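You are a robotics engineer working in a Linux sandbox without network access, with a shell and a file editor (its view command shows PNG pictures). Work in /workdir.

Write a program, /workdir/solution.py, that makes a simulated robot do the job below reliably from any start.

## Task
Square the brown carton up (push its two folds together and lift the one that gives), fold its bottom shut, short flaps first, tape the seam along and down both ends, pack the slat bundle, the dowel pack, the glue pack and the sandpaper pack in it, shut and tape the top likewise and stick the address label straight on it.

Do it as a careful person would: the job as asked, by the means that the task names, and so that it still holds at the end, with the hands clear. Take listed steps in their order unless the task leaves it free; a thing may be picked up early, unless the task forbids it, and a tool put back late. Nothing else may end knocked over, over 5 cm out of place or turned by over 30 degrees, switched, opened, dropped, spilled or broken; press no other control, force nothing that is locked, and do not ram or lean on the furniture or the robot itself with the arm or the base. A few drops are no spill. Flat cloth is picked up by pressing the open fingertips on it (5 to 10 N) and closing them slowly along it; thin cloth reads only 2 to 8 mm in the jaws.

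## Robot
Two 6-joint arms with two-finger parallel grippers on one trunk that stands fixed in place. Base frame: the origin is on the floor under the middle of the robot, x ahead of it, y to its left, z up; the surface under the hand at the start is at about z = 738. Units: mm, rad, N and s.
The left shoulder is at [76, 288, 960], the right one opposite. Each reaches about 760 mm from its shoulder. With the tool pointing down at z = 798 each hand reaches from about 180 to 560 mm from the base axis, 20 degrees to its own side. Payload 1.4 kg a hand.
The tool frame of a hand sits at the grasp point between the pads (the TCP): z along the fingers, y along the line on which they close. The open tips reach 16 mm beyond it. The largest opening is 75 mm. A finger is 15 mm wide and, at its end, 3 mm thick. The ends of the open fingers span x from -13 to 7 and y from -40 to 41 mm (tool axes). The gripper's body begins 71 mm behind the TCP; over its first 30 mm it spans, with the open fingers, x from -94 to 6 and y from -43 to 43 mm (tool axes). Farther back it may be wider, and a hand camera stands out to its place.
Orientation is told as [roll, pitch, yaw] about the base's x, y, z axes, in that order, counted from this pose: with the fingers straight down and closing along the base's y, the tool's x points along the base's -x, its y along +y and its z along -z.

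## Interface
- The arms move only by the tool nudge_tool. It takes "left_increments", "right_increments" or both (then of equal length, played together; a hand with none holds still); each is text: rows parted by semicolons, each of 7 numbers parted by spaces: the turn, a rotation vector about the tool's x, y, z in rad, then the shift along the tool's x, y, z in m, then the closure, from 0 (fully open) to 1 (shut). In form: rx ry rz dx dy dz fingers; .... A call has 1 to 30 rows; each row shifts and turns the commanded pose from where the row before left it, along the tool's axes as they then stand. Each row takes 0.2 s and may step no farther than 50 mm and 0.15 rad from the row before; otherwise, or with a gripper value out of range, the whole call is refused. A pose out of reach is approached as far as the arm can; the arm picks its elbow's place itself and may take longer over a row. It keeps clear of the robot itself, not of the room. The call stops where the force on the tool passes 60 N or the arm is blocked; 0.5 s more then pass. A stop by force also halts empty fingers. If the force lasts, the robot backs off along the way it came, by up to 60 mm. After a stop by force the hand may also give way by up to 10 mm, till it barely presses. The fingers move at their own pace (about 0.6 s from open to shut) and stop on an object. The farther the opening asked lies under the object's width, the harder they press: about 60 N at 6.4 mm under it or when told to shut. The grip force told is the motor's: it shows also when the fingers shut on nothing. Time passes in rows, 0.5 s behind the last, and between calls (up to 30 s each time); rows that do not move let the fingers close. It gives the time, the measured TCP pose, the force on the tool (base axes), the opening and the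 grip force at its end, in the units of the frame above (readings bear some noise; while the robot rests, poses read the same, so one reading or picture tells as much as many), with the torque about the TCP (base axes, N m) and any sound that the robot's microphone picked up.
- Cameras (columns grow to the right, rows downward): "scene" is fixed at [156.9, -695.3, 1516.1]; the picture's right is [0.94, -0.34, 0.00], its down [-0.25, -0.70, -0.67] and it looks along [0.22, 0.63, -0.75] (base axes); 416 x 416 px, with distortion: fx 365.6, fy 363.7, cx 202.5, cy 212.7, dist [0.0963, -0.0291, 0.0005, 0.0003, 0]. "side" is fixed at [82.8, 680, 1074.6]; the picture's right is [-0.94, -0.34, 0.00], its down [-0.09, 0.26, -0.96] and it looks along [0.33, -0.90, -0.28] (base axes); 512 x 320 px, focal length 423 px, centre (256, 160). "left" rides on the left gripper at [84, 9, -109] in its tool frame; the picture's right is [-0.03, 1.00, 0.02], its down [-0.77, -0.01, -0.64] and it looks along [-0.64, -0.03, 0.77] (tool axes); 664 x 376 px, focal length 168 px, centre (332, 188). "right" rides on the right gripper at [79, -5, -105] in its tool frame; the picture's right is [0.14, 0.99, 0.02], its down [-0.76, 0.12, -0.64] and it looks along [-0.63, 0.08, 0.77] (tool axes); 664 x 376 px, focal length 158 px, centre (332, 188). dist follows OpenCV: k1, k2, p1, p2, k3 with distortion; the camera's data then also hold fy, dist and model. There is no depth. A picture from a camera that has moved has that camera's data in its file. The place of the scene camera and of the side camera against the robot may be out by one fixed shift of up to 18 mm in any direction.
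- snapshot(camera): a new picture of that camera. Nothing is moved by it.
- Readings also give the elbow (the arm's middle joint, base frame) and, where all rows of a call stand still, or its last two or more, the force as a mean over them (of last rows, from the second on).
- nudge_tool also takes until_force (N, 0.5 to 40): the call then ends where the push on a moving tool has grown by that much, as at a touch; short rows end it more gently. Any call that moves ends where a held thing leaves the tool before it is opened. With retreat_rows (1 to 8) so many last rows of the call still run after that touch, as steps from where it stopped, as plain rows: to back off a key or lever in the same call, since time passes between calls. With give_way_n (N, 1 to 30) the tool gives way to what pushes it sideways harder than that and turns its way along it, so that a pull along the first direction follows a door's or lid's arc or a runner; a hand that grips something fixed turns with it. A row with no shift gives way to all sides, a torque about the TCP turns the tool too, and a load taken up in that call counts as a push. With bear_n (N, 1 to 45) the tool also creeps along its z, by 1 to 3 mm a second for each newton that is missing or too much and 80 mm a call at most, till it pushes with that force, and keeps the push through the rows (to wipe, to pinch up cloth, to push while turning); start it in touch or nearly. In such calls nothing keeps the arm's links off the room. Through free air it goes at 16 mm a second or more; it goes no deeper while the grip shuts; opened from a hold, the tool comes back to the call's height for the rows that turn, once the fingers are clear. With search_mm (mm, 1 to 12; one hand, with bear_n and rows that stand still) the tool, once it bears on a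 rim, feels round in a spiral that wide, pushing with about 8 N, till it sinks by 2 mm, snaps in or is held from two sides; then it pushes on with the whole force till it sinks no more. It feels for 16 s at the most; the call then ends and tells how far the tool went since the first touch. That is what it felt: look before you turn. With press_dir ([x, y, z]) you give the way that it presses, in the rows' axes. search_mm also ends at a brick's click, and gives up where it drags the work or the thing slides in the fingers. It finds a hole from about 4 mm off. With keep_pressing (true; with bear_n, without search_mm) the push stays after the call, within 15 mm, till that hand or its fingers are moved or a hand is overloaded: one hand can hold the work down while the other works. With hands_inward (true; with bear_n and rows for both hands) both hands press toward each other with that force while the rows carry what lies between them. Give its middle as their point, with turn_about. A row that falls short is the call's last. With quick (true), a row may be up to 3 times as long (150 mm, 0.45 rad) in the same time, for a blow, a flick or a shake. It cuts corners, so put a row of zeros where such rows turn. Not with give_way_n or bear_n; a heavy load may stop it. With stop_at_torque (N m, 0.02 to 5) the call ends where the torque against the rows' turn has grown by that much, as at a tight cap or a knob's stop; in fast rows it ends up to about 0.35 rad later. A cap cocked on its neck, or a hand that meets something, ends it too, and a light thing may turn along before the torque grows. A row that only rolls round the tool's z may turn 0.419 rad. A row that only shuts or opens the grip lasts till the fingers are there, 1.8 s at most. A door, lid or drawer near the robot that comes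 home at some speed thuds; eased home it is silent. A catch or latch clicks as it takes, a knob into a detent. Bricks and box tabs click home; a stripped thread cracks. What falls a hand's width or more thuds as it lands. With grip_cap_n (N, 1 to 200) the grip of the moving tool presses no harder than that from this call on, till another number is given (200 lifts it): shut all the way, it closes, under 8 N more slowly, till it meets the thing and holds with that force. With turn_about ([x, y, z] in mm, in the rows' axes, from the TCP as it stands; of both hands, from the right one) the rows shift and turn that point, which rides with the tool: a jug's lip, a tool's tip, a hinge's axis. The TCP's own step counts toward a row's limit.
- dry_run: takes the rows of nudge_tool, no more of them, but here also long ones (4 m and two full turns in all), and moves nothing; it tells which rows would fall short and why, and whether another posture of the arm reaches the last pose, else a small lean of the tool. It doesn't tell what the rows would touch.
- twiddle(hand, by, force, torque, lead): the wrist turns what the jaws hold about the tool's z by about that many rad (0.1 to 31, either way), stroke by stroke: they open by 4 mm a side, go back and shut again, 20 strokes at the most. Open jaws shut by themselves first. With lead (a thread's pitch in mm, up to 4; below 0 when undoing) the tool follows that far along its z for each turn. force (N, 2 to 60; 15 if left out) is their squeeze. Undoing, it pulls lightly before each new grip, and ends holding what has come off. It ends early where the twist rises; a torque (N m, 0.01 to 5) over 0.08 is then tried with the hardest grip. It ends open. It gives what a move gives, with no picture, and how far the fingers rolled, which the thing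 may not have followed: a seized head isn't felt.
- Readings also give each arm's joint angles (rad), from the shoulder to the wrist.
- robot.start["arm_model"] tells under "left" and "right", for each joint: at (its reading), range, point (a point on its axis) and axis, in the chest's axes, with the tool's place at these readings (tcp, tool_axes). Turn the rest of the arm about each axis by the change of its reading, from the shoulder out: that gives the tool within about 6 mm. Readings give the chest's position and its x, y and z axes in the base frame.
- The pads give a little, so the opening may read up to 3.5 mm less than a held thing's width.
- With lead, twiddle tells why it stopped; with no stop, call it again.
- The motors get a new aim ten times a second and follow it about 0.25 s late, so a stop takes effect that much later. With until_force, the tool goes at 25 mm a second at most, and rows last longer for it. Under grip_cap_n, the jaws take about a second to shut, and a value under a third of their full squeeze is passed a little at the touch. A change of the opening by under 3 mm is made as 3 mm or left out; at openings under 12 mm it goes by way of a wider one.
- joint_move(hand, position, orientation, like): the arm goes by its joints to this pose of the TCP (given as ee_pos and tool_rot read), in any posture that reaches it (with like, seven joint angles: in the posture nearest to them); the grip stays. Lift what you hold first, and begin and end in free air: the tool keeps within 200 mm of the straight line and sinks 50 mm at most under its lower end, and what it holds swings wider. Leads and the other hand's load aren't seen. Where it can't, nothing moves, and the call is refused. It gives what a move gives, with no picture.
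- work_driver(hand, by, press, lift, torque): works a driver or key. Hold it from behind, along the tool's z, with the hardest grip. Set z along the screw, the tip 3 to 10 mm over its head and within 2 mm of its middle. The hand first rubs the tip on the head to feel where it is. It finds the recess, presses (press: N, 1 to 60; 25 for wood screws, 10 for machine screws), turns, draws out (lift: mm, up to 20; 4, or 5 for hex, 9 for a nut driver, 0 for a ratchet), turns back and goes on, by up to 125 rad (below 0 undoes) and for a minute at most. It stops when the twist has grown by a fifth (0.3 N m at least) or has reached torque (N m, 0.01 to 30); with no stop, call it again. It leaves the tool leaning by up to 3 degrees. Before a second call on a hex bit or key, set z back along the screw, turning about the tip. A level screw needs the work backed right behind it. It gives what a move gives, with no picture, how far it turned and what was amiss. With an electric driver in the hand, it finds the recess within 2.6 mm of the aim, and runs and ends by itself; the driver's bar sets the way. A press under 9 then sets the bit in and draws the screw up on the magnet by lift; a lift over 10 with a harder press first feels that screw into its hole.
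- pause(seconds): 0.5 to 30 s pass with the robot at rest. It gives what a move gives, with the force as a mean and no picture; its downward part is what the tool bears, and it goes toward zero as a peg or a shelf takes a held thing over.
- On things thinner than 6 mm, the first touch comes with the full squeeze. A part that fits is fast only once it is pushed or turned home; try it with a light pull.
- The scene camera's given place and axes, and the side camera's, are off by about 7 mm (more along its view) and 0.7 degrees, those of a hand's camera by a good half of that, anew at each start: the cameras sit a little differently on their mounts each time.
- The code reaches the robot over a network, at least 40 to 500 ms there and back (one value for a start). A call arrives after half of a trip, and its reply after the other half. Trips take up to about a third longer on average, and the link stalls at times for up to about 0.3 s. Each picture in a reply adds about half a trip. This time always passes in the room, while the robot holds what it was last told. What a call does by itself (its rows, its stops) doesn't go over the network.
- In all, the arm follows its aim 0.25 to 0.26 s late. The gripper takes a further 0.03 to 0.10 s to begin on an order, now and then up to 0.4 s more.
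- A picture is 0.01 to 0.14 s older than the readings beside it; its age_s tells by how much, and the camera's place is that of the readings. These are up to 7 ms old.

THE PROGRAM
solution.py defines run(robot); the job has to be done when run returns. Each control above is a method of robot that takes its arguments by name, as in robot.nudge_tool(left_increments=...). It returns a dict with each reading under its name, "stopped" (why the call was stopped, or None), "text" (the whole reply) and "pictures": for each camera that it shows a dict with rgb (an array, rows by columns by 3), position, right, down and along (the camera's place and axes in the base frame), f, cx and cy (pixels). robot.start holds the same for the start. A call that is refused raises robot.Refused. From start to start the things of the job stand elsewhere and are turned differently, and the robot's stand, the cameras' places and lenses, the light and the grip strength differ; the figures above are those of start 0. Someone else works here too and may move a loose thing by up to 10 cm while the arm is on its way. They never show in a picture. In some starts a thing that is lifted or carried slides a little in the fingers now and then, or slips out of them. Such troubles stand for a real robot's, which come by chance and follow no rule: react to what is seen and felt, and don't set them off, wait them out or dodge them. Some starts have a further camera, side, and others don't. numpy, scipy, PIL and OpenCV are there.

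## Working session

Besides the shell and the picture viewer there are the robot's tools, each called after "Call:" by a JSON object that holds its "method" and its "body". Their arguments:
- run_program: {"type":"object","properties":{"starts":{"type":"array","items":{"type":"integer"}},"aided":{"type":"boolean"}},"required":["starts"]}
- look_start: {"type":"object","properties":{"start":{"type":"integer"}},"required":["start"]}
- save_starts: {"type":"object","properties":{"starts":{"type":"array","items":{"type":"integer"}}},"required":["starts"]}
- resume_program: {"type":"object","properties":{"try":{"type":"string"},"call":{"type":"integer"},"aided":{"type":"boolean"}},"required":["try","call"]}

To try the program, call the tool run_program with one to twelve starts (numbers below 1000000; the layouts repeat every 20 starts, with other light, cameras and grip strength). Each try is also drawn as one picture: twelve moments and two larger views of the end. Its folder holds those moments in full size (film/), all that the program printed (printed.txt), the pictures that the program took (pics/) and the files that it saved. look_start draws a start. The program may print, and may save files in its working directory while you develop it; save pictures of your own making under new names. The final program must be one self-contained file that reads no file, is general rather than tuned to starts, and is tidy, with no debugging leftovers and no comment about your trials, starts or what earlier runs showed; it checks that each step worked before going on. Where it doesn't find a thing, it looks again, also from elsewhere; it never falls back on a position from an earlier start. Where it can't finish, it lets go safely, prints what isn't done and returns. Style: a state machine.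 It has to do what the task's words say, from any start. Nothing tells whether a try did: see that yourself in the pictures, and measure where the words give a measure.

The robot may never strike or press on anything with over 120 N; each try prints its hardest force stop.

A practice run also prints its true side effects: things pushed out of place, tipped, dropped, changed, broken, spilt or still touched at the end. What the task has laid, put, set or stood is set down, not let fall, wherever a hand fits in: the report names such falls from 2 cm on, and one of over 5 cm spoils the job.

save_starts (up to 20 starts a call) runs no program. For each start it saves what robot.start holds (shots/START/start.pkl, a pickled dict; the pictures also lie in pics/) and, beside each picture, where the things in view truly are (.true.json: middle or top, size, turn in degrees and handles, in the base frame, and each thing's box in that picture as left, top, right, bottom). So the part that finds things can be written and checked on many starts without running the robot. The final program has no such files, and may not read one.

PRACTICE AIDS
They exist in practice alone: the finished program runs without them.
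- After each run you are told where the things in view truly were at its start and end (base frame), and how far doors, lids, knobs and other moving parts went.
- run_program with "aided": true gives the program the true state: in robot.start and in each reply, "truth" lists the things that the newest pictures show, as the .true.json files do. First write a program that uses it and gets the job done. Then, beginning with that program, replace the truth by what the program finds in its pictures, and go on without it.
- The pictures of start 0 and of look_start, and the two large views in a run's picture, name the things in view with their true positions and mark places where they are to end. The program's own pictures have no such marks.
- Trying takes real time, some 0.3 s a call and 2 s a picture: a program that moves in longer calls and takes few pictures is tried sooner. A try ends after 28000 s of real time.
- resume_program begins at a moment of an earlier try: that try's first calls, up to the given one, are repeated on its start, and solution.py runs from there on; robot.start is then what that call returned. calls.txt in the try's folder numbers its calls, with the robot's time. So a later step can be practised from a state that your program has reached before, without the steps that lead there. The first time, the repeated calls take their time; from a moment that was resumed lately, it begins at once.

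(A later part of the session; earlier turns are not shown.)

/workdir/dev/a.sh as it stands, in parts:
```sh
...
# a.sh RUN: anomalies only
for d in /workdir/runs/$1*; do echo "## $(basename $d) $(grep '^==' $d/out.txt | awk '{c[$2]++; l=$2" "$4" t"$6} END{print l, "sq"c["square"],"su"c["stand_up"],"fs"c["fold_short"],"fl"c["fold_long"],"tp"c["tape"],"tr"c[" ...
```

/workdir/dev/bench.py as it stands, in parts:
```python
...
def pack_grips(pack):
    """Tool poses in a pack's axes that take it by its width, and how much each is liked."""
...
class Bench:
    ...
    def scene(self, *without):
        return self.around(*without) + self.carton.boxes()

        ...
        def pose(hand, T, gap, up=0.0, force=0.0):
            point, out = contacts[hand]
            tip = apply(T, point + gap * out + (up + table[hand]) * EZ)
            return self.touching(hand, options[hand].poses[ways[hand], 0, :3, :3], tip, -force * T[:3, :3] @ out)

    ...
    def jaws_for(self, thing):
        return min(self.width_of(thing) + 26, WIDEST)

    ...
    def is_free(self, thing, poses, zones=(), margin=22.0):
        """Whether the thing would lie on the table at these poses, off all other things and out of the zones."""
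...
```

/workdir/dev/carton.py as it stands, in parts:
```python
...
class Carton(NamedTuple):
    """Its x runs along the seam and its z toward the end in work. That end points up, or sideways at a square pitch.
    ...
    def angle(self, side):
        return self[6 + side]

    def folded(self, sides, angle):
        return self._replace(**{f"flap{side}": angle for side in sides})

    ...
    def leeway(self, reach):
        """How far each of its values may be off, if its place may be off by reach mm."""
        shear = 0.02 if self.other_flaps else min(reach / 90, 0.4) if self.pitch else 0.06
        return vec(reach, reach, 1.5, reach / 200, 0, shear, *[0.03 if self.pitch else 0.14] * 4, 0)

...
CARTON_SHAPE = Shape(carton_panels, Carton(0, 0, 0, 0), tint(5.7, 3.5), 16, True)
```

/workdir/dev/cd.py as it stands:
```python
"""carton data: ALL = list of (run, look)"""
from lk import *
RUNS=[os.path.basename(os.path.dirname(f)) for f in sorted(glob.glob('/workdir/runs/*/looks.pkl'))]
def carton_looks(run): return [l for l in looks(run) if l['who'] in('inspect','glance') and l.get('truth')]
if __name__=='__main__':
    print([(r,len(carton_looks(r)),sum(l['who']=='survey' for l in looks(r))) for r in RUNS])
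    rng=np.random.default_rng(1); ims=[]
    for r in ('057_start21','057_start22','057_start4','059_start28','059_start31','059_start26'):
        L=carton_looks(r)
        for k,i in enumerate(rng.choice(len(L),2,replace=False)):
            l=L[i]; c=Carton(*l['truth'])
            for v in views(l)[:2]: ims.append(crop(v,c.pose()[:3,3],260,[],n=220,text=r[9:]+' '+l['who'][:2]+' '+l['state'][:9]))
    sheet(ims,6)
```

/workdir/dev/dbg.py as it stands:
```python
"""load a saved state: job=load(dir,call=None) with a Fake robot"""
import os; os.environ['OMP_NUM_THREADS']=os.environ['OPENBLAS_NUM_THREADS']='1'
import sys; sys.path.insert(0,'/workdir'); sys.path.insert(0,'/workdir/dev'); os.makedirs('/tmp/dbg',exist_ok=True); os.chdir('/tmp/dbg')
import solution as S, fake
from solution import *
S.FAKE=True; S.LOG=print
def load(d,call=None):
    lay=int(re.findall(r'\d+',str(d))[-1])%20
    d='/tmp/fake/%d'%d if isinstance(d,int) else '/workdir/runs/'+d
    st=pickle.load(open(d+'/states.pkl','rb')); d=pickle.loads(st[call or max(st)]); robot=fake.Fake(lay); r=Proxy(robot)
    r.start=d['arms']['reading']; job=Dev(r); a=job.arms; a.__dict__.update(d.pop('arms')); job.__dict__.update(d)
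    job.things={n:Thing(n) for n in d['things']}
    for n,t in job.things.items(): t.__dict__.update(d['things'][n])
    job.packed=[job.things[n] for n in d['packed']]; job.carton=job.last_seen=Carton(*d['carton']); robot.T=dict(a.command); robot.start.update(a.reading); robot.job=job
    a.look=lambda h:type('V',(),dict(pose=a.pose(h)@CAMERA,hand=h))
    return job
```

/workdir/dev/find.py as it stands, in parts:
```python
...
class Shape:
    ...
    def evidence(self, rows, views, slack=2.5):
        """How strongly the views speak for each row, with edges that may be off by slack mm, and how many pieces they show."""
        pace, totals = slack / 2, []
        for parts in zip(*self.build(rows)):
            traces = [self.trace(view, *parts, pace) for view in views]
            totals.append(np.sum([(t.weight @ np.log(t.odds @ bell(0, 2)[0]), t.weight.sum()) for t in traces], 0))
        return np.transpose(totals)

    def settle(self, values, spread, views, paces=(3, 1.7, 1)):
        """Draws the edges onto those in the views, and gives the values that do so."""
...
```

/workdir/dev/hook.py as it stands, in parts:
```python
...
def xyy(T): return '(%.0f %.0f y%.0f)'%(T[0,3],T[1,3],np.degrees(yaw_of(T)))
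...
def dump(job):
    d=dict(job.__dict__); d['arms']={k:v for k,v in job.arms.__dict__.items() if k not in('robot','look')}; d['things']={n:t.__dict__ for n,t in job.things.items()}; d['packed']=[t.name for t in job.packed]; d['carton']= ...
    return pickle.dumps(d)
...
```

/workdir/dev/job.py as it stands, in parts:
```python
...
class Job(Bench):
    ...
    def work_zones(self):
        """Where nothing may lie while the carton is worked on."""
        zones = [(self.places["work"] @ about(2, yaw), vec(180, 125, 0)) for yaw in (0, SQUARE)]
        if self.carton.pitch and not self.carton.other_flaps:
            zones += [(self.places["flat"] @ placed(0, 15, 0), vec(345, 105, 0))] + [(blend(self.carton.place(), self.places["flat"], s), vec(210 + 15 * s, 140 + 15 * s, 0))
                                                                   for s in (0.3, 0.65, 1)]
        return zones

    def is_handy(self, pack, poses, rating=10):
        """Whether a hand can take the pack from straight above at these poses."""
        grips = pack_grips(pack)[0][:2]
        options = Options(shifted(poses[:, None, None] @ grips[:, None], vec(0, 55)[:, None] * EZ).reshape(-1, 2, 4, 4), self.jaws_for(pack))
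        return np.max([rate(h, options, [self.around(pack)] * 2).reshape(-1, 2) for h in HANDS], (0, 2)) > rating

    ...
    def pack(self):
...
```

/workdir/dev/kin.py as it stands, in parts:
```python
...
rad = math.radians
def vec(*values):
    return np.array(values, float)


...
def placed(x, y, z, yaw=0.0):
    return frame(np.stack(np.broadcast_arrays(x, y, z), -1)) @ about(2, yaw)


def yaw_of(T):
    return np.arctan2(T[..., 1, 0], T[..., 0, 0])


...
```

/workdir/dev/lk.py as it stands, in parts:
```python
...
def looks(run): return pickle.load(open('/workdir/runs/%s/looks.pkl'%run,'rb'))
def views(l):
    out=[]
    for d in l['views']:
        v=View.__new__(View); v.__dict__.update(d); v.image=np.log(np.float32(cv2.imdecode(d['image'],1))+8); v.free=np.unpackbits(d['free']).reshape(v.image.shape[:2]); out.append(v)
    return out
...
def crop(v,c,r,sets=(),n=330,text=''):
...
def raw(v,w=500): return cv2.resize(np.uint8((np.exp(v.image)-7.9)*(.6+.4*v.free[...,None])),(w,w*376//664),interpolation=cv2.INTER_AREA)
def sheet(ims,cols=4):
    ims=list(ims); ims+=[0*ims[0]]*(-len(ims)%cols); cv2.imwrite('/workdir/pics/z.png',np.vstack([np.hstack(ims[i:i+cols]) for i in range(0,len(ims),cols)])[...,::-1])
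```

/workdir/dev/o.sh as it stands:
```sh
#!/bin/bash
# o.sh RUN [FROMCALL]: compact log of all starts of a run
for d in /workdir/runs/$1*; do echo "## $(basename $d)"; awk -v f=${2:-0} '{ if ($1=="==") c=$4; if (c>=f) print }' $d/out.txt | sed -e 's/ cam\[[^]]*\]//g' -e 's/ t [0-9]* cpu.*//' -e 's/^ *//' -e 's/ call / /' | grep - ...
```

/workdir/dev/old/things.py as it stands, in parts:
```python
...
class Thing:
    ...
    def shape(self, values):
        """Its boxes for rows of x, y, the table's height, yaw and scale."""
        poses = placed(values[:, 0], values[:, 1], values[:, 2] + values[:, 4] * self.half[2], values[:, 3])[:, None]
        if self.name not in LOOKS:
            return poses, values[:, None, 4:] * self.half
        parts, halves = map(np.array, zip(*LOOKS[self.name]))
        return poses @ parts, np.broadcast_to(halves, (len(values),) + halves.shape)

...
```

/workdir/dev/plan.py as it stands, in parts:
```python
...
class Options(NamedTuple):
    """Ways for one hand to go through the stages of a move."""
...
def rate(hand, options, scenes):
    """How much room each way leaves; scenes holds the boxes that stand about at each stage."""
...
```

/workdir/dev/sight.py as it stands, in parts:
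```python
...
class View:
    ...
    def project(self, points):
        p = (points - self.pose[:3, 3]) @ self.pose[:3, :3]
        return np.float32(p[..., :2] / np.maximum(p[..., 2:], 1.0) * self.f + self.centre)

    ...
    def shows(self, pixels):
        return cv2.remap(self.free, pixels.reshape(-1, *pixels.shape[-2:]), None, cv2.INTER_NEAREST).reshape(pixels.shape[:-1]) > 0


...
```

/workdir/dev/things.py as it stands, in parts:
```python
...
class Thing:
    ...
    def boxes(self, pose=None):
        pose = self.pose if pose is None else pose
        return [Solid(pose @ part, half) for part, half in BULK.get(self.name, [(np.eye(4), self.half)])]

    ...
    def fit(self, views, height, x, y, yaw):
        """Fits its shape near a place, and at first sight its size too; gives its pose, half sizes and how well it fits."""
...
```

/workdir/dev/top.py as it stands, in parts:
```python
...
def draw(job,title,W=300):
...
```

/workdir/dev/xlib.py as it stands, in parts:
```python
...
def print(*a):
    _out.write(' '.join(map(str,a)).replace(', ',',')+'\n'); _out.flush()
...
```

```bash
cd /workdir/dev; cat lk.py; for s in 47 49 50 61 73 78; do echo "## $s"; grep '!!' ../runs/070_start$s/out.txt | sed -e 's/^ *//' -e 's|-0\b|0|g' | cut -c1-130 | head -7; done
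```

```text
"""looks loader: L=looks('051_start0'); views(l); crop(); sheet()"""
from dbg import *
import glob
def looks(run): return pickle.load(open('/workdir/runs/%s/looks.pkl'%run,'rb'))
def views(l):
    out=[]
    for d in l['views']:
        v=View.__new__(View); v.__dict__.update(d); v.image=np.log(np.float32(cv2.imdecode(d['image'],1))+8); v.free=np.unpackbits(d['free']).reshape(v.image.shape[:2]); out.append(v)
    return out
def stack(boxes): return np.array([b[0] for b in boxes]),np.array([b[1] for b in boxes])
def crop(v,c,r,sets=(),n=330,text=''):
    c=np.asarray(c,float); eye=v.pose[:3,3]; R=aim(c-eye,EZ); g=np.linspace(-r,r,n); X,Y=np.meshgrid(g,g); px=v.project(c+X[...,None]*R[:,1]-Y[...,None]*R[:,0])
    im=np.ascontiguousarray(np.uint8(255*(np.clip(np.exp(v.colours(px))-8,0,255)/255*(.5+.5*v.shows(px))[...,None])**.8))
    for boxes,col in sets:
        poses,halves=stack(boxes)
        b,_,u=edge_points(halves,r/20); P=np.einsum('nab,nb->na',poses[b,:3,:3],halves[b]*u)+poses[b,:3,3]; P=P[first_hit(eye,P-eye,poses,halves)>.998]
        d=(P-eye)@R; d=d[d[:,2]>1]; d=d[:,:2]/d[:,2:]*np.linalg.norm(c-eye)/r*(n-1)/2
        for a,bb in d[np.abs(d).max(1)<n/2-1]: im[int(n/2-a),int(n/2+bb)]=col
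    cv2.putText(im,text,(3,14),0,.45,(255,255,0),1); return im
def raw(v,w=500): return cv2.resize(np.uint8((np.exp(v.image)-7.9)*(.6+.4*v.free[...,None])),(w,w*376//664),interpolation=cv2.INTER_AREA)
def sheet(ims,cols=4):
    ims=list(ims); ims+=[0*ims[0]]*(-len(ims)%cols); cv2.imwrite('/workdir/pics/z.png',np.vstack([np.hstack(ims[i:i+cols]) for i in range(0,len(ims),cols)])[...,::-1])
## 47
157 inspect C(344 63 y-85 p0 s0|1 -1 2 -1) q0.08 !! FAILED !! true C(430 1 y-138 p0 s18|-1 -4 1 0) 
161 inspect C(344 63 y-85 p0 s0|1 -1 2 -1) q0.31 !! FAILED !! true C(433 -4 y-138 p0 s18|-1 -5 1 0) 
471 inspect C(381 -9 y-62 p0 s-1|90 88 91 66) q0.55 !! true C(380 -8 y-62 p0 s0|90 90 90 90) 
515 inspect C(383 -9 y-62 p0 s-1|90 88 92 66) q0.53 !! true C(382 -8 y-62 p0 s0|90 90 90 90) 
559 inspect C(383 -9 y-62 p0 s-1|89 87 92 66) q0.53 !! true C(382 -8 y-62 p0 s0|90 90 90 90) 
603 inspect C(383 -10 y-62 p0 s-1|90 88 92 67) q0.52 !! true C(383 -8 y-62 p0 s0|90 90 90 90) 
647 inspect C(384 -9 y-62 p0 s-1|89 92 92 66) q0.51 !! true C(383 -8 y-62 p0 s0|90 90 90 90) 
## 49
172 inspect C(377 -6 y-66 p0 s9|0 -6 -3 39) q0.81 !! true C(375 -4 y-65 p0 s9|0 -5 0 1) 
176 glance C(377 -6 y-65 p0 s9|1 -5 -2 38) q0.79 !! true C(375 -4 y-65 p0 s9|0 -5 0 1) 
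## 50
613 inspect C(370 -21 y-70 p0 s-1|0 -6 89 -2) q0.61 !! true C(371 -21 y-69 p0 s0|1 -6 1 -1) 
618 glance C(370 -20 y-69 p0 s-1|-1 -6 94 -2) q0.55 !! true C(371 -21 y-69 p0 s0|1 -6 1 -1) 
755 inspect C(360 -32 y-71 p0 s0|85 49 85 47) q0.50 !! FAILED
776 glance C(360 -31 y-71 p0 s0|86 51 86 47) q0.35 !! FAILED
803 glance C(361 -29 y-71 p0 s0|86 52 86 48) q0.34 !! FAILED
935 inspect C(388 -10 y111 p0 s0|87 88 93 75) q0.55 !! true C(388 -9 y111 p0 s0|90 90 90 90) 
## 61
114 inspect C(396 76 y-92 p90 s39|0 -1 -1 0) q0.46 !! FAILED
393 inspect C(379 -12 y121 p0 s2|87 78 90 79) q0.46 !! true C(379 -10 y121 p0 s2|91 90 96 90) 
448 glance C(381 -15 y-59 p0 s3|88 89 89 69) q0.59 !! true C(380 -14 y-60 p0 s2|96 90 91 90) 
455 inspect C(380 -10 y-88 p0 s3|88 89 89 69) q0.35 !! FAILED !! true C(381 -10 y-94 p0 s2|96 90 91 90) 
491 inspect C(377 -11 y-67 p0 s-3|96 -5 -1 1) q0.72 !! true C(378 -8 y-66 p0 s-2|1 -4 0 1) 
## 73
155 inspect C(329 51 y-72 p0 s-1|0 -1 0 0) q0.15 !! FAILED !! true C(429 94 y-75 p0 s21|0 -5 0 0) TILT 5 
160 inspect C(329 51 y-72 p0 s-1|0 -1 0 0) q0.35 !! FAILED !! true C(410 89 y-75 p0 s20|0 -5 0 0) 
272 inspect C(352 75 y-65 p0 s13|6 -5 -9 32) q0.54 !! true C(352 76 y-66 p0 s13|0 -5 -2 -1) 
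276 glance C(354 75 y-65 p0 s11|1 -5 -3 48) q0.74 !! true C(353 74 y-66 p0 s11|0 -5 -1 -1) 
523 inspect C(370 20 y-156 p0 s2|89 90 81 89) q0.12 !! FAILED !! true C(351 87 y-123 p0 s2|92 90 94 90) 
683 inspect C(310 3 y-71 p0 s-3|0 2 1 -1) q0.20 !! FAILED !! true C(450 -3 y-103 p0 s-2|-2 -4 0 -5) TILT 25 
687 inspect C(310 3 y-71 p0 s-3|0 2 1 -1) q0.22 !! FAILED !! true C(350 23 y-105 p90 s-2|-2 -6 0 -1) 
## 78
423 inspect C(370 -22 y28 p0 s8|86 80 81 79) q0.59 !! true C(373 -19 y28 p0 s2|97 90 92 90) 
427 glance C(372 -18 y28 p0 s2|84 88 79 77) q0.52 !! true C(373 -19 y28 p0 s2|97 90 92 90) 
487 glance C(359 -17 y-62 p0 s2|89 76 90 88) q0.38 !! true C(360 -18 y-62 p0 s2|92 90 97 90) 
536 inspect C(370 -13 y-66 p0 s-2|-2 -8 100 0) q0.65 !! true C(370 -14 y-66 p0 s-2|-1 -7 0 1) 
546 glance C(369 -14 y-66 p0 s-2|-2 -8 96 2) q0.62 !! true C(371 -14 y-66 p0 s-2|-1 -7 0 1) 
```

```bash
cd /workdir/dev; cat > fv.py <<'E'
"""fv.py RUN:CALL ...: fit on the look; crops with fit (red) and truth (green)"""
from lk import *
ims=[]; L={}
for a in sys.argv[1:]:
    r,c=a.split(':'); L.setdefault(r,looks(r)); l=[l for l in L[r] if l['call']==int(c)][0]; t=Carton(*(l['truth'] or l['prior'])); vs=views(l)
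    f,q=Carton(*l['prior']).fit(vs,*((30,8) if l['who']=='inspect' else (10,0)))
    print(a,np.round(np.degrees(l['prior'][5:10])),np.round(np.degrees(f[5:10])),'q%.2f'%q,'ev',np.round(CARTON_SHAPE.evidence([f,CARTON_SHAPE.settle(t,t.leeway(10),vs)],vs,3.0),1).tolist())
    for v in vs[-2:]: ims.append(crop(v,t.pose()[:3,3],230,[(f.boxes(),(255,0,0))],n=300,text=a[9:]+v.hand[0]))
sheet(ims,4)
E
python3 fv.py 070_start47:471 070_start49:172 070_start50:613 070_start50:776 070_start61:491 070_start73:276
```

```text
070_start47:471 [0 90 94 91 89] [-1 90 88 91 66] q0.55 ev [[100.7, 94.7], [174.8, 172.4]]
070_start49:172 [6 1 -5 -1 2] [9 0 -6 -3 39] q0.81 ev [[170.8, 174.3], [214.9, 211.5]]
070_start50:613 [-1 1 -5 -2 -3] [-1 0 -6 89 -2] q0.61 ev [[104.5, 100.8], [180.1, 186.2]]
070_start50:776 [0 86 51 86 47] [-0 86 52 86 49] q0.35 ev [[25.4, 26.3], [70.6, 70.8]]
070_start61:491 [-2 2 0 1 -1] [-3 96 -5 -1 1] q0.72 ev [[142.7, 136.5], [201.4, 192.6]]
070_start73:276 [13 6 -5 -9 32] [11 1 -5 -3 48] q0.74 ev [[106.4, 111.0], [148.3, 145.7]]
```

View /workdir/pics/z.png

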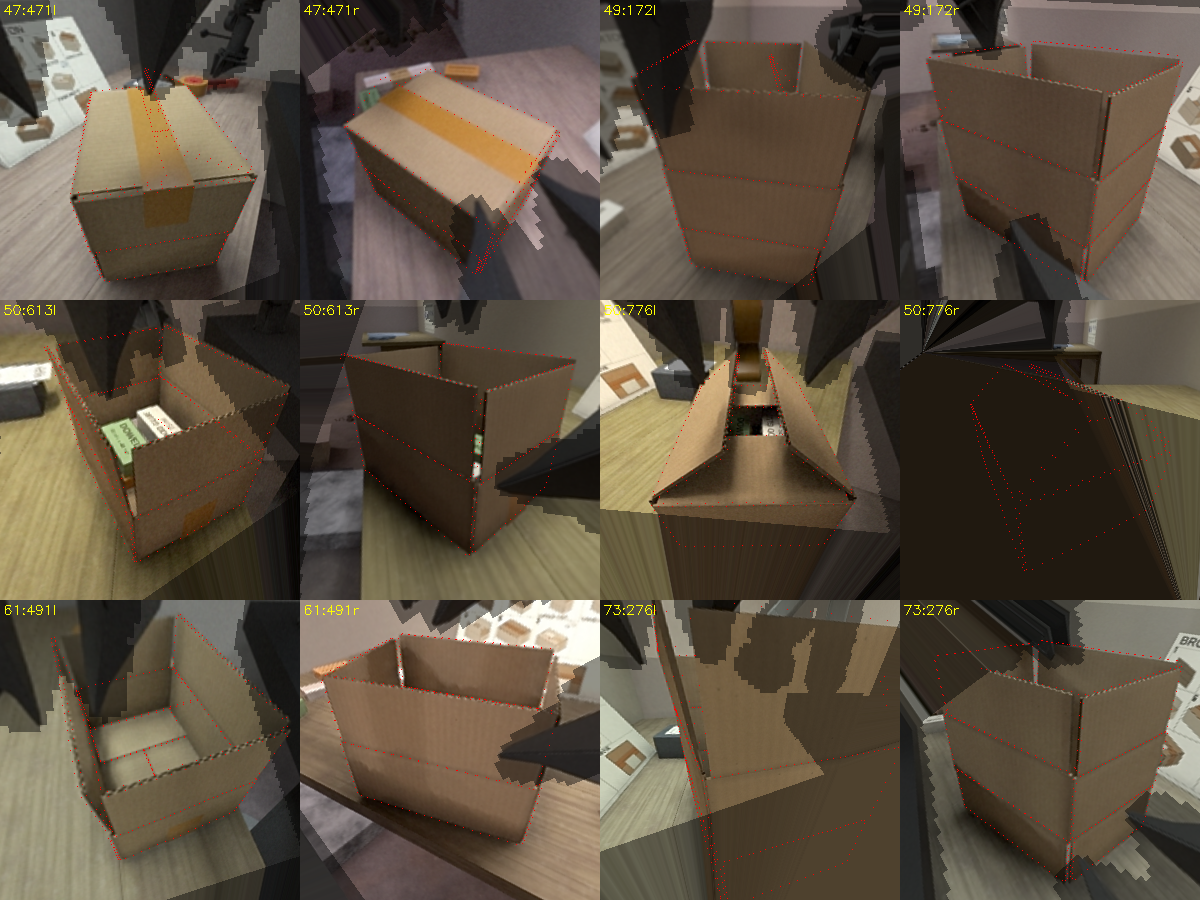

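```bash
cd /workdir/dev; cat > t5.py <<'E'
"""evidence gain of flap jumps"""
from cd import *
from multiprocessing import Pool
def one(r):
    cv2.setNumThreads(1); out=[]; shape=CARTON_SHAPE
    for l in carton_looks(r):
        if 'TILT' in l['note'] or l['who']!='inspect': continue
        t=Carton(*l['truth']); g=Carton(*l['prior'])
        if t.pitch or g.pitch: continue
        vs=views(l); g=g._replace(x=t.x,y=t.y,yaw=t.yaw,shear=t.shear)
        c=Carton(*shape.settle(g,g.leeway(10),vs))
        for side in (1,3,0,2):
            if side%2==0 and max(t.flap1,t.flap3)>rad(15) or side in l['miss']: continue
            A=np.arange(-12,95 if side%2 else 115,6); e=shape.evidence([c]+[c.folded([side],rad(a)) for a in A],vs,3.0)[0]
            k=e[1:].argmax(); out.append((r,l['call'],l['state'],side,np.degrees(g.angle(side)),np.degrees(c.angle(side)),np.degrees(t.angle(side)),A[k],e[1+k]-e[0]))
    return out
if __name__=='__main__':
    R=[r for r in RUNS if r[:3] in('070','069','068','064')]; print(R)
    O=sum(Pool(2).map(one,R,1),[]); pickle.dump(O,open('/tmp/t5.pkl','wb')); print(len(O))
    false=sorted([o for o in O if abs(o[5]-o[6])<10 and abs(o[7]-o[6])>14],key=lambda o:-o[8]); true=sorted([o for o in O if abs(o[5]-o[6])>12],key=lambda o:-o[8])
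    for n,L in(('false',false[:14]),('true',true)):
        print(n)
        for o in L: print(o[0][:3],o[0][9:],*o[1:4],'exp %.0f set %.0f true %.0f best %.0f gain %.1f'%o[4:])
E
time python3 t5.py
```

```text
['064_start42', '064_start43', '064_start44', '064_start45', '064_start47', '064_start48', '064_start49', '064_start50', '064_start52', '064_start54', '064_start56', '064_start59', '070_start47', '070_start49', '070_start50', '070_start52', '070_start54', '070_start61', '070_start63', '070_start64', '070_start73', '070_start75', '070_start77', '070_start78']
1422
false
070 47 157 stand_up 3 exp -1 set -8 true 0 best 48 gain 11.4
070 73 272 recover 0 exp 1 set 7 true 0 best 72 gain 10.4
070 47 157 stand_up 2 exp 2 set 10 true 1 best 54 gain 7.7
070 47 161 stand_up 3 exp -1 set -4 true 0 best 42 gain 6.4
070 47 735 check_tape 3 exp 92 set 91 true 90 best 66 gain 6.2
070 47 157 stand_up 1 exp -1 set 3 true -4 best 18 gain 5.9
064 59 786 recover 1 exp 86 set 92 true 90 best 60 gain 4.0
070 50 613 pack 2 exp -2 set 1 true 1 best 90 gain 3.9
070 49 172 stand_up 3 exp 2 set 1 true 1 best 42 gain 3.6
070 78 536 stand_up 2 exp 5 set -1 true 0 best 96 gain 3.4
064 48 206 fold_short 2 exp 0 set 1 true 0 best 48 gain 2.8
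064 48 281 stand_up 0 exp 62 set 63 true 62 best 90 gain 2.7
064 56 621 check_tape 3 exp 94 set 91 true 90 best 66 gain 2.6
070 61 491 stand_up 0 exp 2 set 1 true 1 best 96 gain 2.1
true
070 77 702 fold_long 1 exp 26 set 26 true 3 best 6 gain 46.7
070 78 724 fold_long 1 exp 26 set 23 true 3 best 0 gain 37.5
064 42 288 fold_short 2 exp 54 set 60 true 78 best 78 gain 19.6
070 50 630 fold_short 2 exp 94 set 94 true 1 best 0 gain 19.6
064 48 238 stand_up 2 exp 28 set 30 true 1 best 78 gain 19.2
064 48 299 fold_short 0 exp 93 set 93 true 62 best 60 gain 18.5
070 73 285 stand_up 3 exp 48 set 42 true -1 best -6 gain 16.1
070 78 563 recover 2 exp 96 set 96 true 0 best 0 gain 15.7
070 73 358 fold_short 2 exp 54 set 55 true 98 best 96 gain 15.0
070 49 185 recover 3 exp 38 set 37 true 1 best 0 gain 14.5
064 59 799 recover 1 exp 56 set 54 true 90 best 90 gain 14.0
064 44 251 fold_short 2 exp 48 set 60 true 1 best 0 gain 13.9
070 61 459 tip_over 3 exp 69 set 67 true 90 best 90 gain 8.4
064 48 224 fold_short 2 exp 45 set 45 true 1 best 24 gain 8.4
070 73 374 fold_short 2 exp 98 set 97 true 72 best 72 gain 7.6
070 47 955 check_tape 3 exp 92 set 107 true 90 best 66 gain 7.6
070 78 435 turn_round 3 exp 77 set 74 true 90 best 90 gain 6.7
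064 48 249 recover 2 exp 74 set 54 true 2 best 0 gain 6.4
070 50 521 tip_over 1 exp 83 set 70 true 90 best 90 gain 4.5
070 78 494 tip_over 1 exp 76 set 71 true 90 best 90 gain 3.9
064 48 224 fold_short 0 exp 54 set 50 true 62 best 66 gain 3.4
064 48 833 recover 3 exp 72 set 70 true 90 best 72 gain 2.2
070 52 850 turn_round 3 exp 79 set 75 true 90 best 90 gain 1.5
064 48 592 check_tape 3 exp 89 set 70 true 90 best 72 gain 1.4
064 48 680 check_tape 3 exp 88 set 71 true 90 best 72 gain 0.9
064 48 548 check_tape 3 exp 90 set 71 true 90 best 72 gain 0.9
064 48 851 recover 3 exp 70 set 70 true 90 best 90 gain 0.7
070 47 471 check_tape 3 exp 89 set 68 true 90 best 66 gain 0.5
064 48 636 check_tape 3 exp 87 set 71 true 90 best 72 gain 0.2
064 59 768 turn_round 3 exp 82 set 72 true 90 best 90 gain 0.1
064 48 767 check_tape 3 exp 87 set 72 true 90 best 72 gain 0.0
064 42 793 check_tape 3 exp 88 set 78 true 91 best 78 gain -0.1
070 50 935 turn_round 3 exp 79 set 76 true 90 best 90 gain -0.3
070 73 1166 lay_label 3 exp 85 set 77 true 90 best 66 gain -0.3
064 42 573 check_tape 3 exp 87 set 78 true 90 best 78 gain -0.3
070 61 455 tip_over 3 exp 69 set 66 true 90 best 66 gain -0.5
070 63 922 lay_label 3 exp 88 set 75 true 90 best 90 gain -0.6
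070 63 840 turn_round 1 exp 91 set 78 true 90 best 78 gain -0.6
070 47 559 check_tape 3 exp 88 set 67 true 90 best 66 gain -0.7
070 47 647 check_tape 3 exp 88 set 68 true 90 best 66 gain -0.7
070 47 823 check_tape 3 exp 89 set 67 true 90 best 66 gain -0.8
070 47 867 check_tape 3 exp 89 set 68 true 90 best 66 gain -1.0
070 47 911 check_tape 3 exp 89 set 67 true 90 best 66 gain -1.0
070 47 515 check_tape 3 exp 89 set 67 true 90 best 66 gain -1.0
070 47 603 check_tape 3 exp 89 set 67 true 90 best 66 gain -1.6
070 47 691 check_tape 3 exp 89 set 68 true 90 best 66 gain -1.8
070 47 779 check_tape 3 exp 89 set 68 true 90 best 66 gain -1.9
real	3m25.994s
user	6m26.305s
sys	0m1.154s
```

```bash
cd /workdir/dev; ./o.sh 070_start54 | grep -n -e 'see tape' -e TROUBLE -e 'plan move the tape' | sed -n 1,16p; ./o.sh 070_start64 | head -40; ./o.sh 070_start75 | head -50
```

```text
94:393 plan move the tape gun 54 r az126 tilt15
95:396 see tape  1 False (36 -529 y-54) d0 err [0 1 -1] fit 0.00/0.92
96:TROUBLE 400 ready_gun the tape gun has moved 54 shift_gun>pick>check_on
100:410 plan move the tape gun 55 r az126 tilt15
101:412 see tape  1 False (36 -531 y-54) d0 err [0 -1 -1] fit 0.00/0.92
102:TROUBLE 416 ready_gun the tape gun has moved 55 shift_gun>pick>check_on
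106:426 plan move the tape gun 55 r az126 tilt15
107:428 see tape  1 False (37 -531 y-54) d0 err [1 -1 -1] fit 0.00/0.92
108:TROUBLE 432 ready_gun the tape gun has moved 55 shift_gun>pick>check_on
112:442 plan move the tape gun 55 r az126 tilt15
113:444 see tape  1 False (37 -531 y-54) d0 err [1 -1 -1] fit 0.00/0.92
114:TROUBLE 448 ready_gun the tape gun has moved 55 shift_gun>pick>check_on
118:458 plan move the tape gun 55 r az126 tilt15
119:460 see tape  1 False (36 -531 y-54) d0 err [0 -1 -1] fit 0.00/0.92
120:TROUBLE 464 ready_gun the tape gun has moved 55 shift_gun>pick>check_on
124:474 plan move the tape gun 55 r az126 tilt15
## 070_start64
== survey 0
found tape 2/0.92 labe 4/1.08 dowe 2/0.92 sand 2/0.89 slat 2/0.59 glue 31/0.14 floor err 0.4
== choose_places 32
floor 737.9 C(382 -155 y-78 p90 s88|0 0 0 0) flat(380 0 y-95) work(380 -10 y-65) facing(380 -10 y-88)
== lay_out 56
56 plan push it along 29 l az0 tilt0 r az0 tilt0
71 inspect C(380 5 y-94 p90 s87|0 -1 -1 0) q0.65
71 plan push it along 28 l az0 tilt40
74 see glue  1 True (663 87 y86) d32 err [8 -9 0] fit 0.47/0.14
79 see glue  2 True (667 78 y86) d38 err [12 -18 0] fit 0.20/0.14
TROUBLE 79 clear_space the glue pack has moved 28 shift_pack>shove>check>check_on
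== recover 79
85 inspect C(381 4 y-94 p90 s87|0 -1 -2 0) q0.65
85 plan push it along 28 l az-19 tilt40
96 see glue  2 True (565 182 y89) d18 err [-1 -18 1] fit 0.28/0.14
100 see glue  1 True (569 193 y90) d14 err [3 -7 2] fit 0.33/0.14
109 see glue  1 True (421 499 y6) d16 err [-19 5 9] fit 0.11/0.14
== square 109
TROUBLE 116 square the fingers have come down on something 47 open_folds>feel_table
peek 117 axis 90 C(380 2 y-94 p90 s88|0 0 0 0)  [397 221 31] [363 -224 0]
== recover 117
123 inspect C(377 1 y-94 p90 s88|0 0 -1 0) q0.65
== square 123
TROUBLE 129 square the fingers have come down on something 47 open_folds>feel_table
peek 130 axis 90 C(380 2 y-94 p90 s88|0 0 0 0)  [395 222 32] [362 -226 0]
== recover 130
136 inspect C(379 1 y-94 p90 s88|-1 0 -1 0) q0.64
== square 136
TROUBLE 142 square the fingers have come down on something 47 open_folds>feel_table
peek 143 axis 91 C(380 2 y-94 p90 s88|0 0 0 0)  [394 222 33] [363 -225 0]
== recover 143
149 inspect C(378 0 y-95 p90 s88|-1 0 -1 0) q0.64
== square 149
TROUBLE 155 square the fingers have come down on something 47 open_folds>feel_table
peek 156 axis 90 C(380 0 y-95 p90 s88|0 0 0 0)  [399 221 34] [360 -226 0]
== recover 156
STOP recover
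## 070_start75
== survey 0
found tape 1/0.81 labe 2/1.07 dowe 2/0.94 sand 1/0.87 glue 1/0.78 slat 1/0.60 floor err 0.7
== choose_places 32
floor 742.2 C(349 -211 y-95 p90 s88|0 0 0 0) flat(380 0 y-90) work(380 -10 y-65) facing(380 -10 y-88)
>> 75 stopped in row 5 (left hand): the held thing left the tool; the commanded pose is now the measured one
TROUBLE 75 clear_space the move ended early: stopped in row 5 (left hand): the held thing left the tool; the commanded pose is now the measured one 38 shift_pack>pick>mov
peek 76 axis 91 C(351 -209 y-95 p90 s88|0 0 0 0)  [418 269 70] [492 -255 136]
== recover 76
84 inspect C(350 -210 y-95 p90 s88|0 -1 -1 -1) q0.65
== lay_out 100
100 plan push it along 29 l az0 tilt10 r az0 tilt0
116 inspect C(382 4 y-89 p90 s88|0 -1 -2 -1) q0.66
116 plan push it along 31 l az0 tilt20
126 see dowel 2 True (557 182 y-86) d43 err [1 3 0] fit 0.99/0.94
139 plan push it along 31 l az0 tilt20
150 see dowel 2 True (555 186 y-87) d36 err [-1 2 0] fit 0.98/0.94
163 plan push it along 31 l az0 tilt20
174 see dowel 2 True (558 185 y-86) d41 err [1 2 0] fit 0.98/0.94
187 plan push it along 31 l az0 tilt20
198 see dowel 2 True (557 187 y-87) d37 err [1 3 -1] fit 0.99/0.94
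211 plan push it along 31 l az0 tilt20
222 see dowel 2 True (556 185 y-86) d40 err [0 2 0] fit 1.00/0.94
STOP clear_space
```

```bash
cd /workdir/dev; cat top.py | head -30; sed -n 1,30p ../runs/070_start64/out.txt | cut -c1-150 | sed -e 's/ cam\[[^]]*\]//g'; awk '/call 116/,/call 163/' ../runs/070_start75/out.txt | sed -e 's/ cam\[[^]]*\]//g'; python3 - <<'E'
import pickle,sys
sys.path.insert(0,'/workdir/dev')
from lk import *
for r,calls in(('070_start64',(32,109)),('070_start75',(32,116,139)),('070_start54',(32,393))):
    st=pickle.load(open('/workdir/runs/%s/states.pkl'%r,'rb'))
    for c in calls:
        c=min(st,key=lambda k:abs(k-c)); d=pickle.loads(st[c]); print(r,c,*['%s(%.0f %.0f y%.0f)'%(n[:4],*t['pose'][:2,3],np.degrees(yaw_of(t['pose']))) for n,t in d['things'].items()])
E
```

```text
"""top.py STATE [strips] dirs... : top views at the first start of a state -> pics/z.png"""
from dbg import *
def draw(job,title,W=300):
    k=W/1400; im=np.full((int(800*k),W,3),255,np.uint8)
    def poly(T,h,c,t=1):
        p=apply(T,np.array([(-1,-1,0),(1,-1,0),(1,1,0),(-1,1,0)])*h); cv2.polylines(im,[np.int32(np.c_[W/2-p[:,1]*k,(800-p[:,0])*k]*16)],True,c,t,cv2.LINE_AA,4)
    poly(job.table,TABLE_HALF,(120,120,120)); poly(*TRUNK[0],(0,0,0))
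    for T,h in job.work_zones() if job.places else []: poly(T,h,(200,230,200))
    col={'tape gun':(0,0,220),'slat bundle':(0,170,200),'dowel pack':(0,140,0),'glue pack':(220,60,0),'sandpaper pack':(0,110,255)}
    for n,t in job.things.items():
        for b in t.boxes()[:1 if n=='leaflet' else 9]: poly(*b,col.get(n,(160,0,160)))
    poly(*job.footprint(job.carton),(30,70,120)); cv2.putText(im,title,(2,12),0,.45,(0,0,0)); return im
def at(d,state):
    p='/tmp/fake/%d'%d if isinstance(d,int) else '/workdir/runs/'+d
    st=pickle.load(open(p+'/states.pkl','rb')); c=[k for k in sorted(st) if pickle.loads(st[k])['state']==state or state=='square' and pickle.loads(st[k])['state']=='clear_space'][-1 if state!='square' else -2:]
    return load(d,c[0] if c else None)
if __name__=='__main__':
    ds=[int(a) if a.isdigit() else a for a in sys.argv[2:]] or range(20); ims=[draw(at(d,sys.argv[1]),str(d),300 if len(ds)>4 else 500) for d in ds]; c=min(4,len(ims))
    while len(ims)%c: ims.append(ims[0]*0)
    cv2.imwrite('/workdir/pics/z.png',np.vstack([np.hstack(ims[i:i+c]) for i in range(0,len(ims),c)]))
== survey call 0 t 0 cpu 1
   found tape 2/0.92 labe 4/1.08 dowe 2/0.92 sand 2/0.89 slat 2/0.59 glue 31/0.14 floor err 0.4
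== choose_places call 32 t 46 cpu 49
   floor 737.9 C(382 -155 y-78 p90 s88|0 0 0 0) flat(380 0 y-95) work(380 -10 y-65) facing(380 -10 y-88)
== clear_space call 32 t 46 cpu 50
   32 plan move the slat bundle 67 l az0 tilt0
   35 see slat  1 True (437 152 y-8) d3 err [1 2 0] fit 0.63/0.59
   44 see slat  1 True (450 425 y0) d0 err [1 2 0] fit 0.61/0.59
== clear_space call 44 t 98 cpu 51
   44 plan move the sandpaper pack 42 l az76 tilt15
   47 see sandp 1 True (361 301 y75) d2 err [-0 1 -1] fit 0.79/0.89
   56 see sandp 1 True (575 350 y30) d1 err [9 6 0] fit 0.77/0.89
== clear_space call 56 t 121 cpu 51
== lay_out call 56 t 121 cpu 51
   56 plan push it along 29 l az0 tilt0 r az0 tilt0
   62 glance C(383 -156 y-79 p90 s87|0 -1 0 0) q0.77
   71 inspect C(380 5 y-94 p90 s87|0 -1 -1 0) q0.65
== clear_space call 71 t 151 cpu 54
   71 plan push it along 28 l az0 tilt40
   74 see glue  1 True (663 87 y86) d32 err [8 -9 -0] fit 0.47/0.14
   79 see glue  2 True (667 78 y86) d38 err [12 -18 0] fit 0.20/0.14
TROUBLE 79 clear_space the glue pack has moved 28 shift_pack>shove>check>check_on
== recover call 79 t 171 cpu 54
   85 inspect C(381 4 y-94 p90 s87|0 -1 -2 0) q0.65
== clear_space call 85 t 179 cpu 56
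   85 plan push it along 28 l az-19 tilt40
   88 see glue  1 True (664 82 y86) d6 err [9 -14 0] fit 0.27/0.14
   96 see glue  2 True (565 182 y89) d18 err [-1 -18 1] fit 0.28/0.14
== clear_space call 96 t 210 cpu 56
   96 plan move the glue pack 47 l az0 tilt0
== clear_space call 116 t 225 cpu 55
   116 plan push it along 31 l az0 tilt20
   118 see dowel 1 True (574 174 y-90) d5 err [-1 1 0] fit 0.89/0.94
   126 see dowel 2 True (557 182 y-86) d43 err [1 3 -0] fit 0.99/0.94
== clear_space call 126 t 248 cpu 56
   126 plan move the dowel pack 40 l az-86 tilt30
   130 see dowel 1 True (557 178 y-86) d5 err [1 -1 -0] fit 1.01/0.94
   139 see dowel 1 True (576 176 y-90) d2 err [1 -1 -0] fit 1.00/0.94
== clear_space call 139 t 272 cpu 56
   139 plan push it along 31 l az0 tilt20
   142 see dowel 1 True (574 175 y-90) d2 err [-1 -2 -0] fit 0.86/0.94
   150 see dowel 2 True (555 186 y-87) d36 err [-1 2 -0] fit 0.98/0.94
== clear_space call 150 t 294 cpu 56
   150 plan move the dowel pack 40 l az-87 tilt30
   154 see dowel 1 True (556 183 y-87) d3 err [0 -1 -0] fit 1.00/0.94
   163 see dowel 1 True (577 177 y-90) d3 err [1 -0 -0] fit 1.00/0.94
== clear_space call 163 t 318 cpu 57
070_start64 32 tape(325 -526 y47) labe(581 -410 y-5) leaf(726 -110 y-8) dowe(447 252 y156) sand(360 301 y76) slat(435 151 y-8) glue(681 112 y85)
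070_start64 109 tape(325 -526 y47) labe(581 -410 y-5) leaf(726 -110 y-8) dowe(447 252 y156) sand(575 350 y30) slat(450 425 y0) glue(421 499 y6)
070_start75 32 tape(296 -520 y33) labe(515 -499 y-13) leaf(689 -127 y-2) dowe(408 262 y34) sand(556 -166 y106) glue(562 162 y21) slat(432 63 y157)
070_start75 116 tape(296 -520 y33) labe(515 -499 y-13) leaf(689 -127 y-2) dowe(577 178 y-90) sand(549 -298 y90) glue(349 375 y0) slat(524 352 y150)
070_start75 139 tape(296 -520 y33) labe(515 -499 y-13) leaf(689 -127 y-2) dowe(576 176 y-90) sand(549 -298 y90) glue(349 375 y0) slat(524 352 y150)
070_start54 32 tape(35 -529 y-56) labe(253 -545 y-31) leaf(544 -360 y-31) sand(411 -268 y42) dowe(444 -18 y106) glue(580 -82 y118) slat(429 176 y142)
070_start54 389 tape(35 -529 y-56) labe(253 -545 y-31) leaf(544 -360 y-31) sand(376 -422 y60) dowe(400 -601 y-30) glue(249 -374 y89) slat(574 176 y90)
```

```bash
cd /workdir/dev; cat dbg.py | head -20; cat plan.py; cat > /tmp/d1.py <<'E'
import sys; sys.path.insert(0,'/workdir/dev')
from top import *
ims=[draw(load(r,c),r[4:]+' %d'%c,500) for r,c in(('070_start64',109),('070_start75',116),('070_start54',389),('070_start61',491))]
cv2.imwrite('/workdir/pics/z.png',np.vstack([np.hstack(ims[:2]),np.hstack(ims[2:])]))
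E
python3 /tmp/d1.py
```

```text
"""load a saved state: job=load(dir,call=None) with a Fake robot"""
import os; os.environ['OMP_NUM_THREADS']=os.environ['OPENBLAS_NUM_THREADS']='1'
import sys; sys.path.insert(0,'/workdir'); sys.path.insert(0,'/workdir/dev'); os.makedirs('/tmp/dbg',exist_ok=True); os.chdir('/tmp/dbg')
import solution as S, fake
from solution import *
S.FAKE=True; S.LOG=print
def load(d,call=None):
    lay=int(re.findall(r'\d+',str(d))[-1])%20
    d='/tmp/fake/%d'%d if isinstance(d,int) else '/workdir/runs/'+d
    st=pickle.load(open(d+'/states.pkl','rb')); d=pickle.loads(st[call or max(st)]); robot=fake.Fake(lay); r=Proxy(robot)
    r.start=d['arms']['reading']; job=Dev(r); a=job.arms; a.__dict__.update(d.pop('arms')); job.__dict__.update(d)
    job.things={n:Thing(n) for n in d['things']}
    for n,t in job.things.items(): t.__dict__.update(d['things'][n])
    job.packed=[job.things[n] for n in d['packed']]; job.carton=job.last_seen=Carton(*d['carton']); robot.T=dict(a.command); robot.start.update(a.reading); robot.job=job
    a.look=lambda h:type('V',(),dict(pose=a.pose(h)@CAMERA,hand=h))
    return job


# ---------------------------------------------------------------- choosing how to hold the hands
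TURNS = np.array([turn(EZ, heading) @ turn(EY, -rad(tilt)) @ DOWN @ turn(EZ, rad(roll)) for tilt in range(0, 100, 10)
                  for heading in np.linspace(0, 2 * math.pi, max(1, int(30 * math.sin(rad(tilt)))), endpoint=False)
                  for roll in range(0, 360, 15)])
AMPLE, ENOUGH = 25.0, 8.0               # ratings: hundredths of a rad from the joints' limits, or mm of room


class Options(NamedTuple):
    """Ways for one hand to go through the stages of a move."""
    poses: np.ndarray                   # (ways, stages, 4, 4)
    opening: float = 0.0                # or one for each stage
    carried: np.ndarray = NO_BALLS
    touching: int = 2                   # so many of a finger's balls, from its tip on, may touch table and carton
    liking: np.ndarray = 0.0


def tips_at(points, turns, tip=TIP):
    """Tool poses that put the fingertips at each of the points, with each of the turns."""
    return frame(np.asarray(points, float) - (turns @ tip[..., None]).swapaxes(-1, -2), turns[..., None, :, :])


def rate(hand, options, scenes):
    """How much room each way leaves; scenes holds the boxes that stand about at each stage."""
    q, margin = joints_for(hand, options.poses)
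    score = np.minimum(100 * margin.min(1), AMPLE)
    tips = [len(options.carried) + first + k for first in (0, len(FINGER_BALLS)) for k in range(options.touching)]
    for stage, (boxes, opening) in enumerate(zip(scenes, np.broadcast_to(options.opening, len(scenes)))):
        alive = np.flatnonzero(score > 0)
        if len(alive):
            balls = arm_balls(hand, q[alive, stage], opening, options.carried)
            gap = np.minimum(gap_to_boxes(np.delete(balls, tips, 1), boxes, 10.0),
                             gap_to_boxes(balls, [box for box in boxes if isinstance(box, Solid)], 10.0))
            score[alive] = np.min([score[alive], gap_to_self(hand, balls) / 2 + 6, 2 * gap + ENOUGH], 0)
    return score + (score >= ENOUGH) * (3 * np.minimum(margin.min(1), 0.6) + options.liking - np.min(options.liking))


def sweep(hand, options, ways):
    """The arm's balls in these ways: (stages, ways, balls, 4)."""
    return np.array([arm_balls(hand, q, np.max(options.opening), options.carried)
                     for q in joints_for(hand, options.poses[ways])[0].swapaxes(0, 1)])


def choose(options, scenes):
    """The best way for each of one or two hands that work at once, and the rating of that choice."""
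    scores = {h: rate(h, o, scenes) for h, o in options.items()}
    best = min(s.max() for s in scores.values()), {h: s.argmax() for h, s in scores.items()}
    if len(options) == 1 or best[0] < ENOUGH:
        return best
    rng, found = np.random.default_rng(0), []
    ways = {h: np.argsort(-s - 12 * rng.random(len(s)) * (s >= ENOUGH))[:min(150, (s >= ENOUGH).sum())] for h, s in scores.items()}
    balls = {h: sweep(h, options[h], ways[h]) for h in HANDS}
    for attempt in range(4):
        now = {h: rng.integers(len(ways[h])) if attempt else scores[h][ways[h]].argmax() for h in HANDS}
        for h in (HANDS * 2)[attempt % 2:][:3]:
            other = OTHER[h]
            gap = np.min([gap_between(a, b[now[other], None]) for a, b in zip(balls[h], balls[other])], 0) - 10
            own, others = scores[h][ways[h]], scores[other][ways[other][now[other]]]
            least = np.minimum(gap, np.minimum(own, others))
            merit = np.minimum(least, AMPLE) + 0.05 * np.minimum(gap, 50) + 0.2 * (own + others)
            now[h] = merit.argmax()
        found.append((merit.max(), least[now[h]], {h: ways[h][now[h]] for h in HANDS}))
    return max(found, key=lambda f: f[0])[1:]


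def viewpoints(target, distances, count=4000):
    """Tool poses from which the hand's camera sees a target past the fingers."""
    rng = np.random.default_rng(0)
    spread = lambda low, high: np.radians(rng.uniform(low, high, count))
    return (frame(target) @ about(2, spread(0, 360)) @ about(1, spread(115, 160)) @ placed(0, 0, -rng.uniform(*distances, count))
            @ about(2, spread(0, 360)) @ about(0, spread(-24, -14)) @ about(1, spread(-28, 28)) @ inverse(CAMERA))
```

View /workdir/pics/z.png

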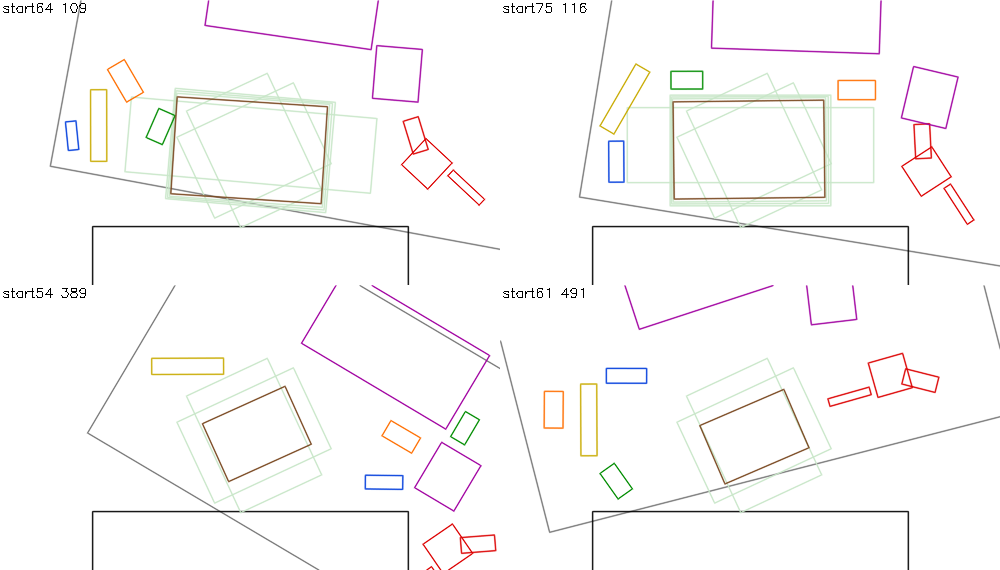

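```bash
cd /workdir/dev; cat > /tmp/d1.py <<'E'
import sys; sys.path.insert(0,'/workdir/dev')
from top import *
for c in (32,56,109):
    job=load('070_start64',c); self=job; pack=job.things['dowel pack']; zones=job.work_zones(); grips,liking=pack_grips(pack)
    goals = placed(*np.transpose(list(itertools.product(range(200, 600, 25), range(-600, 601, 25), [pack.pose[2, 3]], np.radians(range(0, 180, 30))))))
    goals = goals[self.is_free(pack, goals, [(T, half + 8) for T, half in zones], 20) & (goals[:, 1, 3] * pack.pose[1, 3] > -20000)]
    r=rate('left',Options((pack.pose@grips)[:,None],job.jaws_for(pack)-8),[job.scene(pack)])
    print(c,job.is_free(pack,pack.pose,zones,-30),len(goals),job.is_handy(pack,goals,22).sum(),r.max(),pack.half,[xyy(g) for g in goals[::len(goals)//8+1]])
E
python3 /tmp/d1.py; python3 - <<'E'
import sys; sys.path.insert(0,'/workdir/dev')
from lk import *
L=looks('070_start54'); l=[l for l in L if l['call']==396][0]; ims=[raw(views(l)[0],500)]
L=looks('070_start64'); l=[l for l in L if l['call']==74][0]; ims+=[raw(views(l)[0],500)]; print(l['half'],l['truth'])
l=L[0]; vs=views(l); c=vec(655,96,750); vs=sorted([v for v in vs if v.shows(v.project(c[None]))[0]],key=lambda v:np.linalg.norm(v.pose[:3,3]-c))
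ims+=[np.hstack([cv2.resize(crop(v,c,130,n=250),(250,283)) for v in vs[k:k+2]]) for k in (0,2)]
sheet(ims,2)
E
```

```text
[40 15 13] {'name': 'glue pack', 'centre': [655.0, 96.0, 756.0], 'size': [115.0, 42.0, 36.0], 'yaw': -94.0, 'tilt': 0, 'foot_top_z': [738.0, 773.0]}Traceback (most recent call last):
  File "/tmp/d1.py", line 4, in <module>
    job=load('070_start64',c); self=job; pack=job.things['dowel pack']; zones=job.work_zones(); grips,liking=pack_grips(pack)
                                                                              ~~~~~~~~~~~~~~^^
  File "/workdir/solution.py", line 1505, in work_zones
    zones = [(self.places["work"] @ about(2, yaw), vec(180, 125, 0)) for yaw in (0, SQUARE)]
              ~~~~~~~~~~~^^^^^^^^
KeyError: 'work'
```

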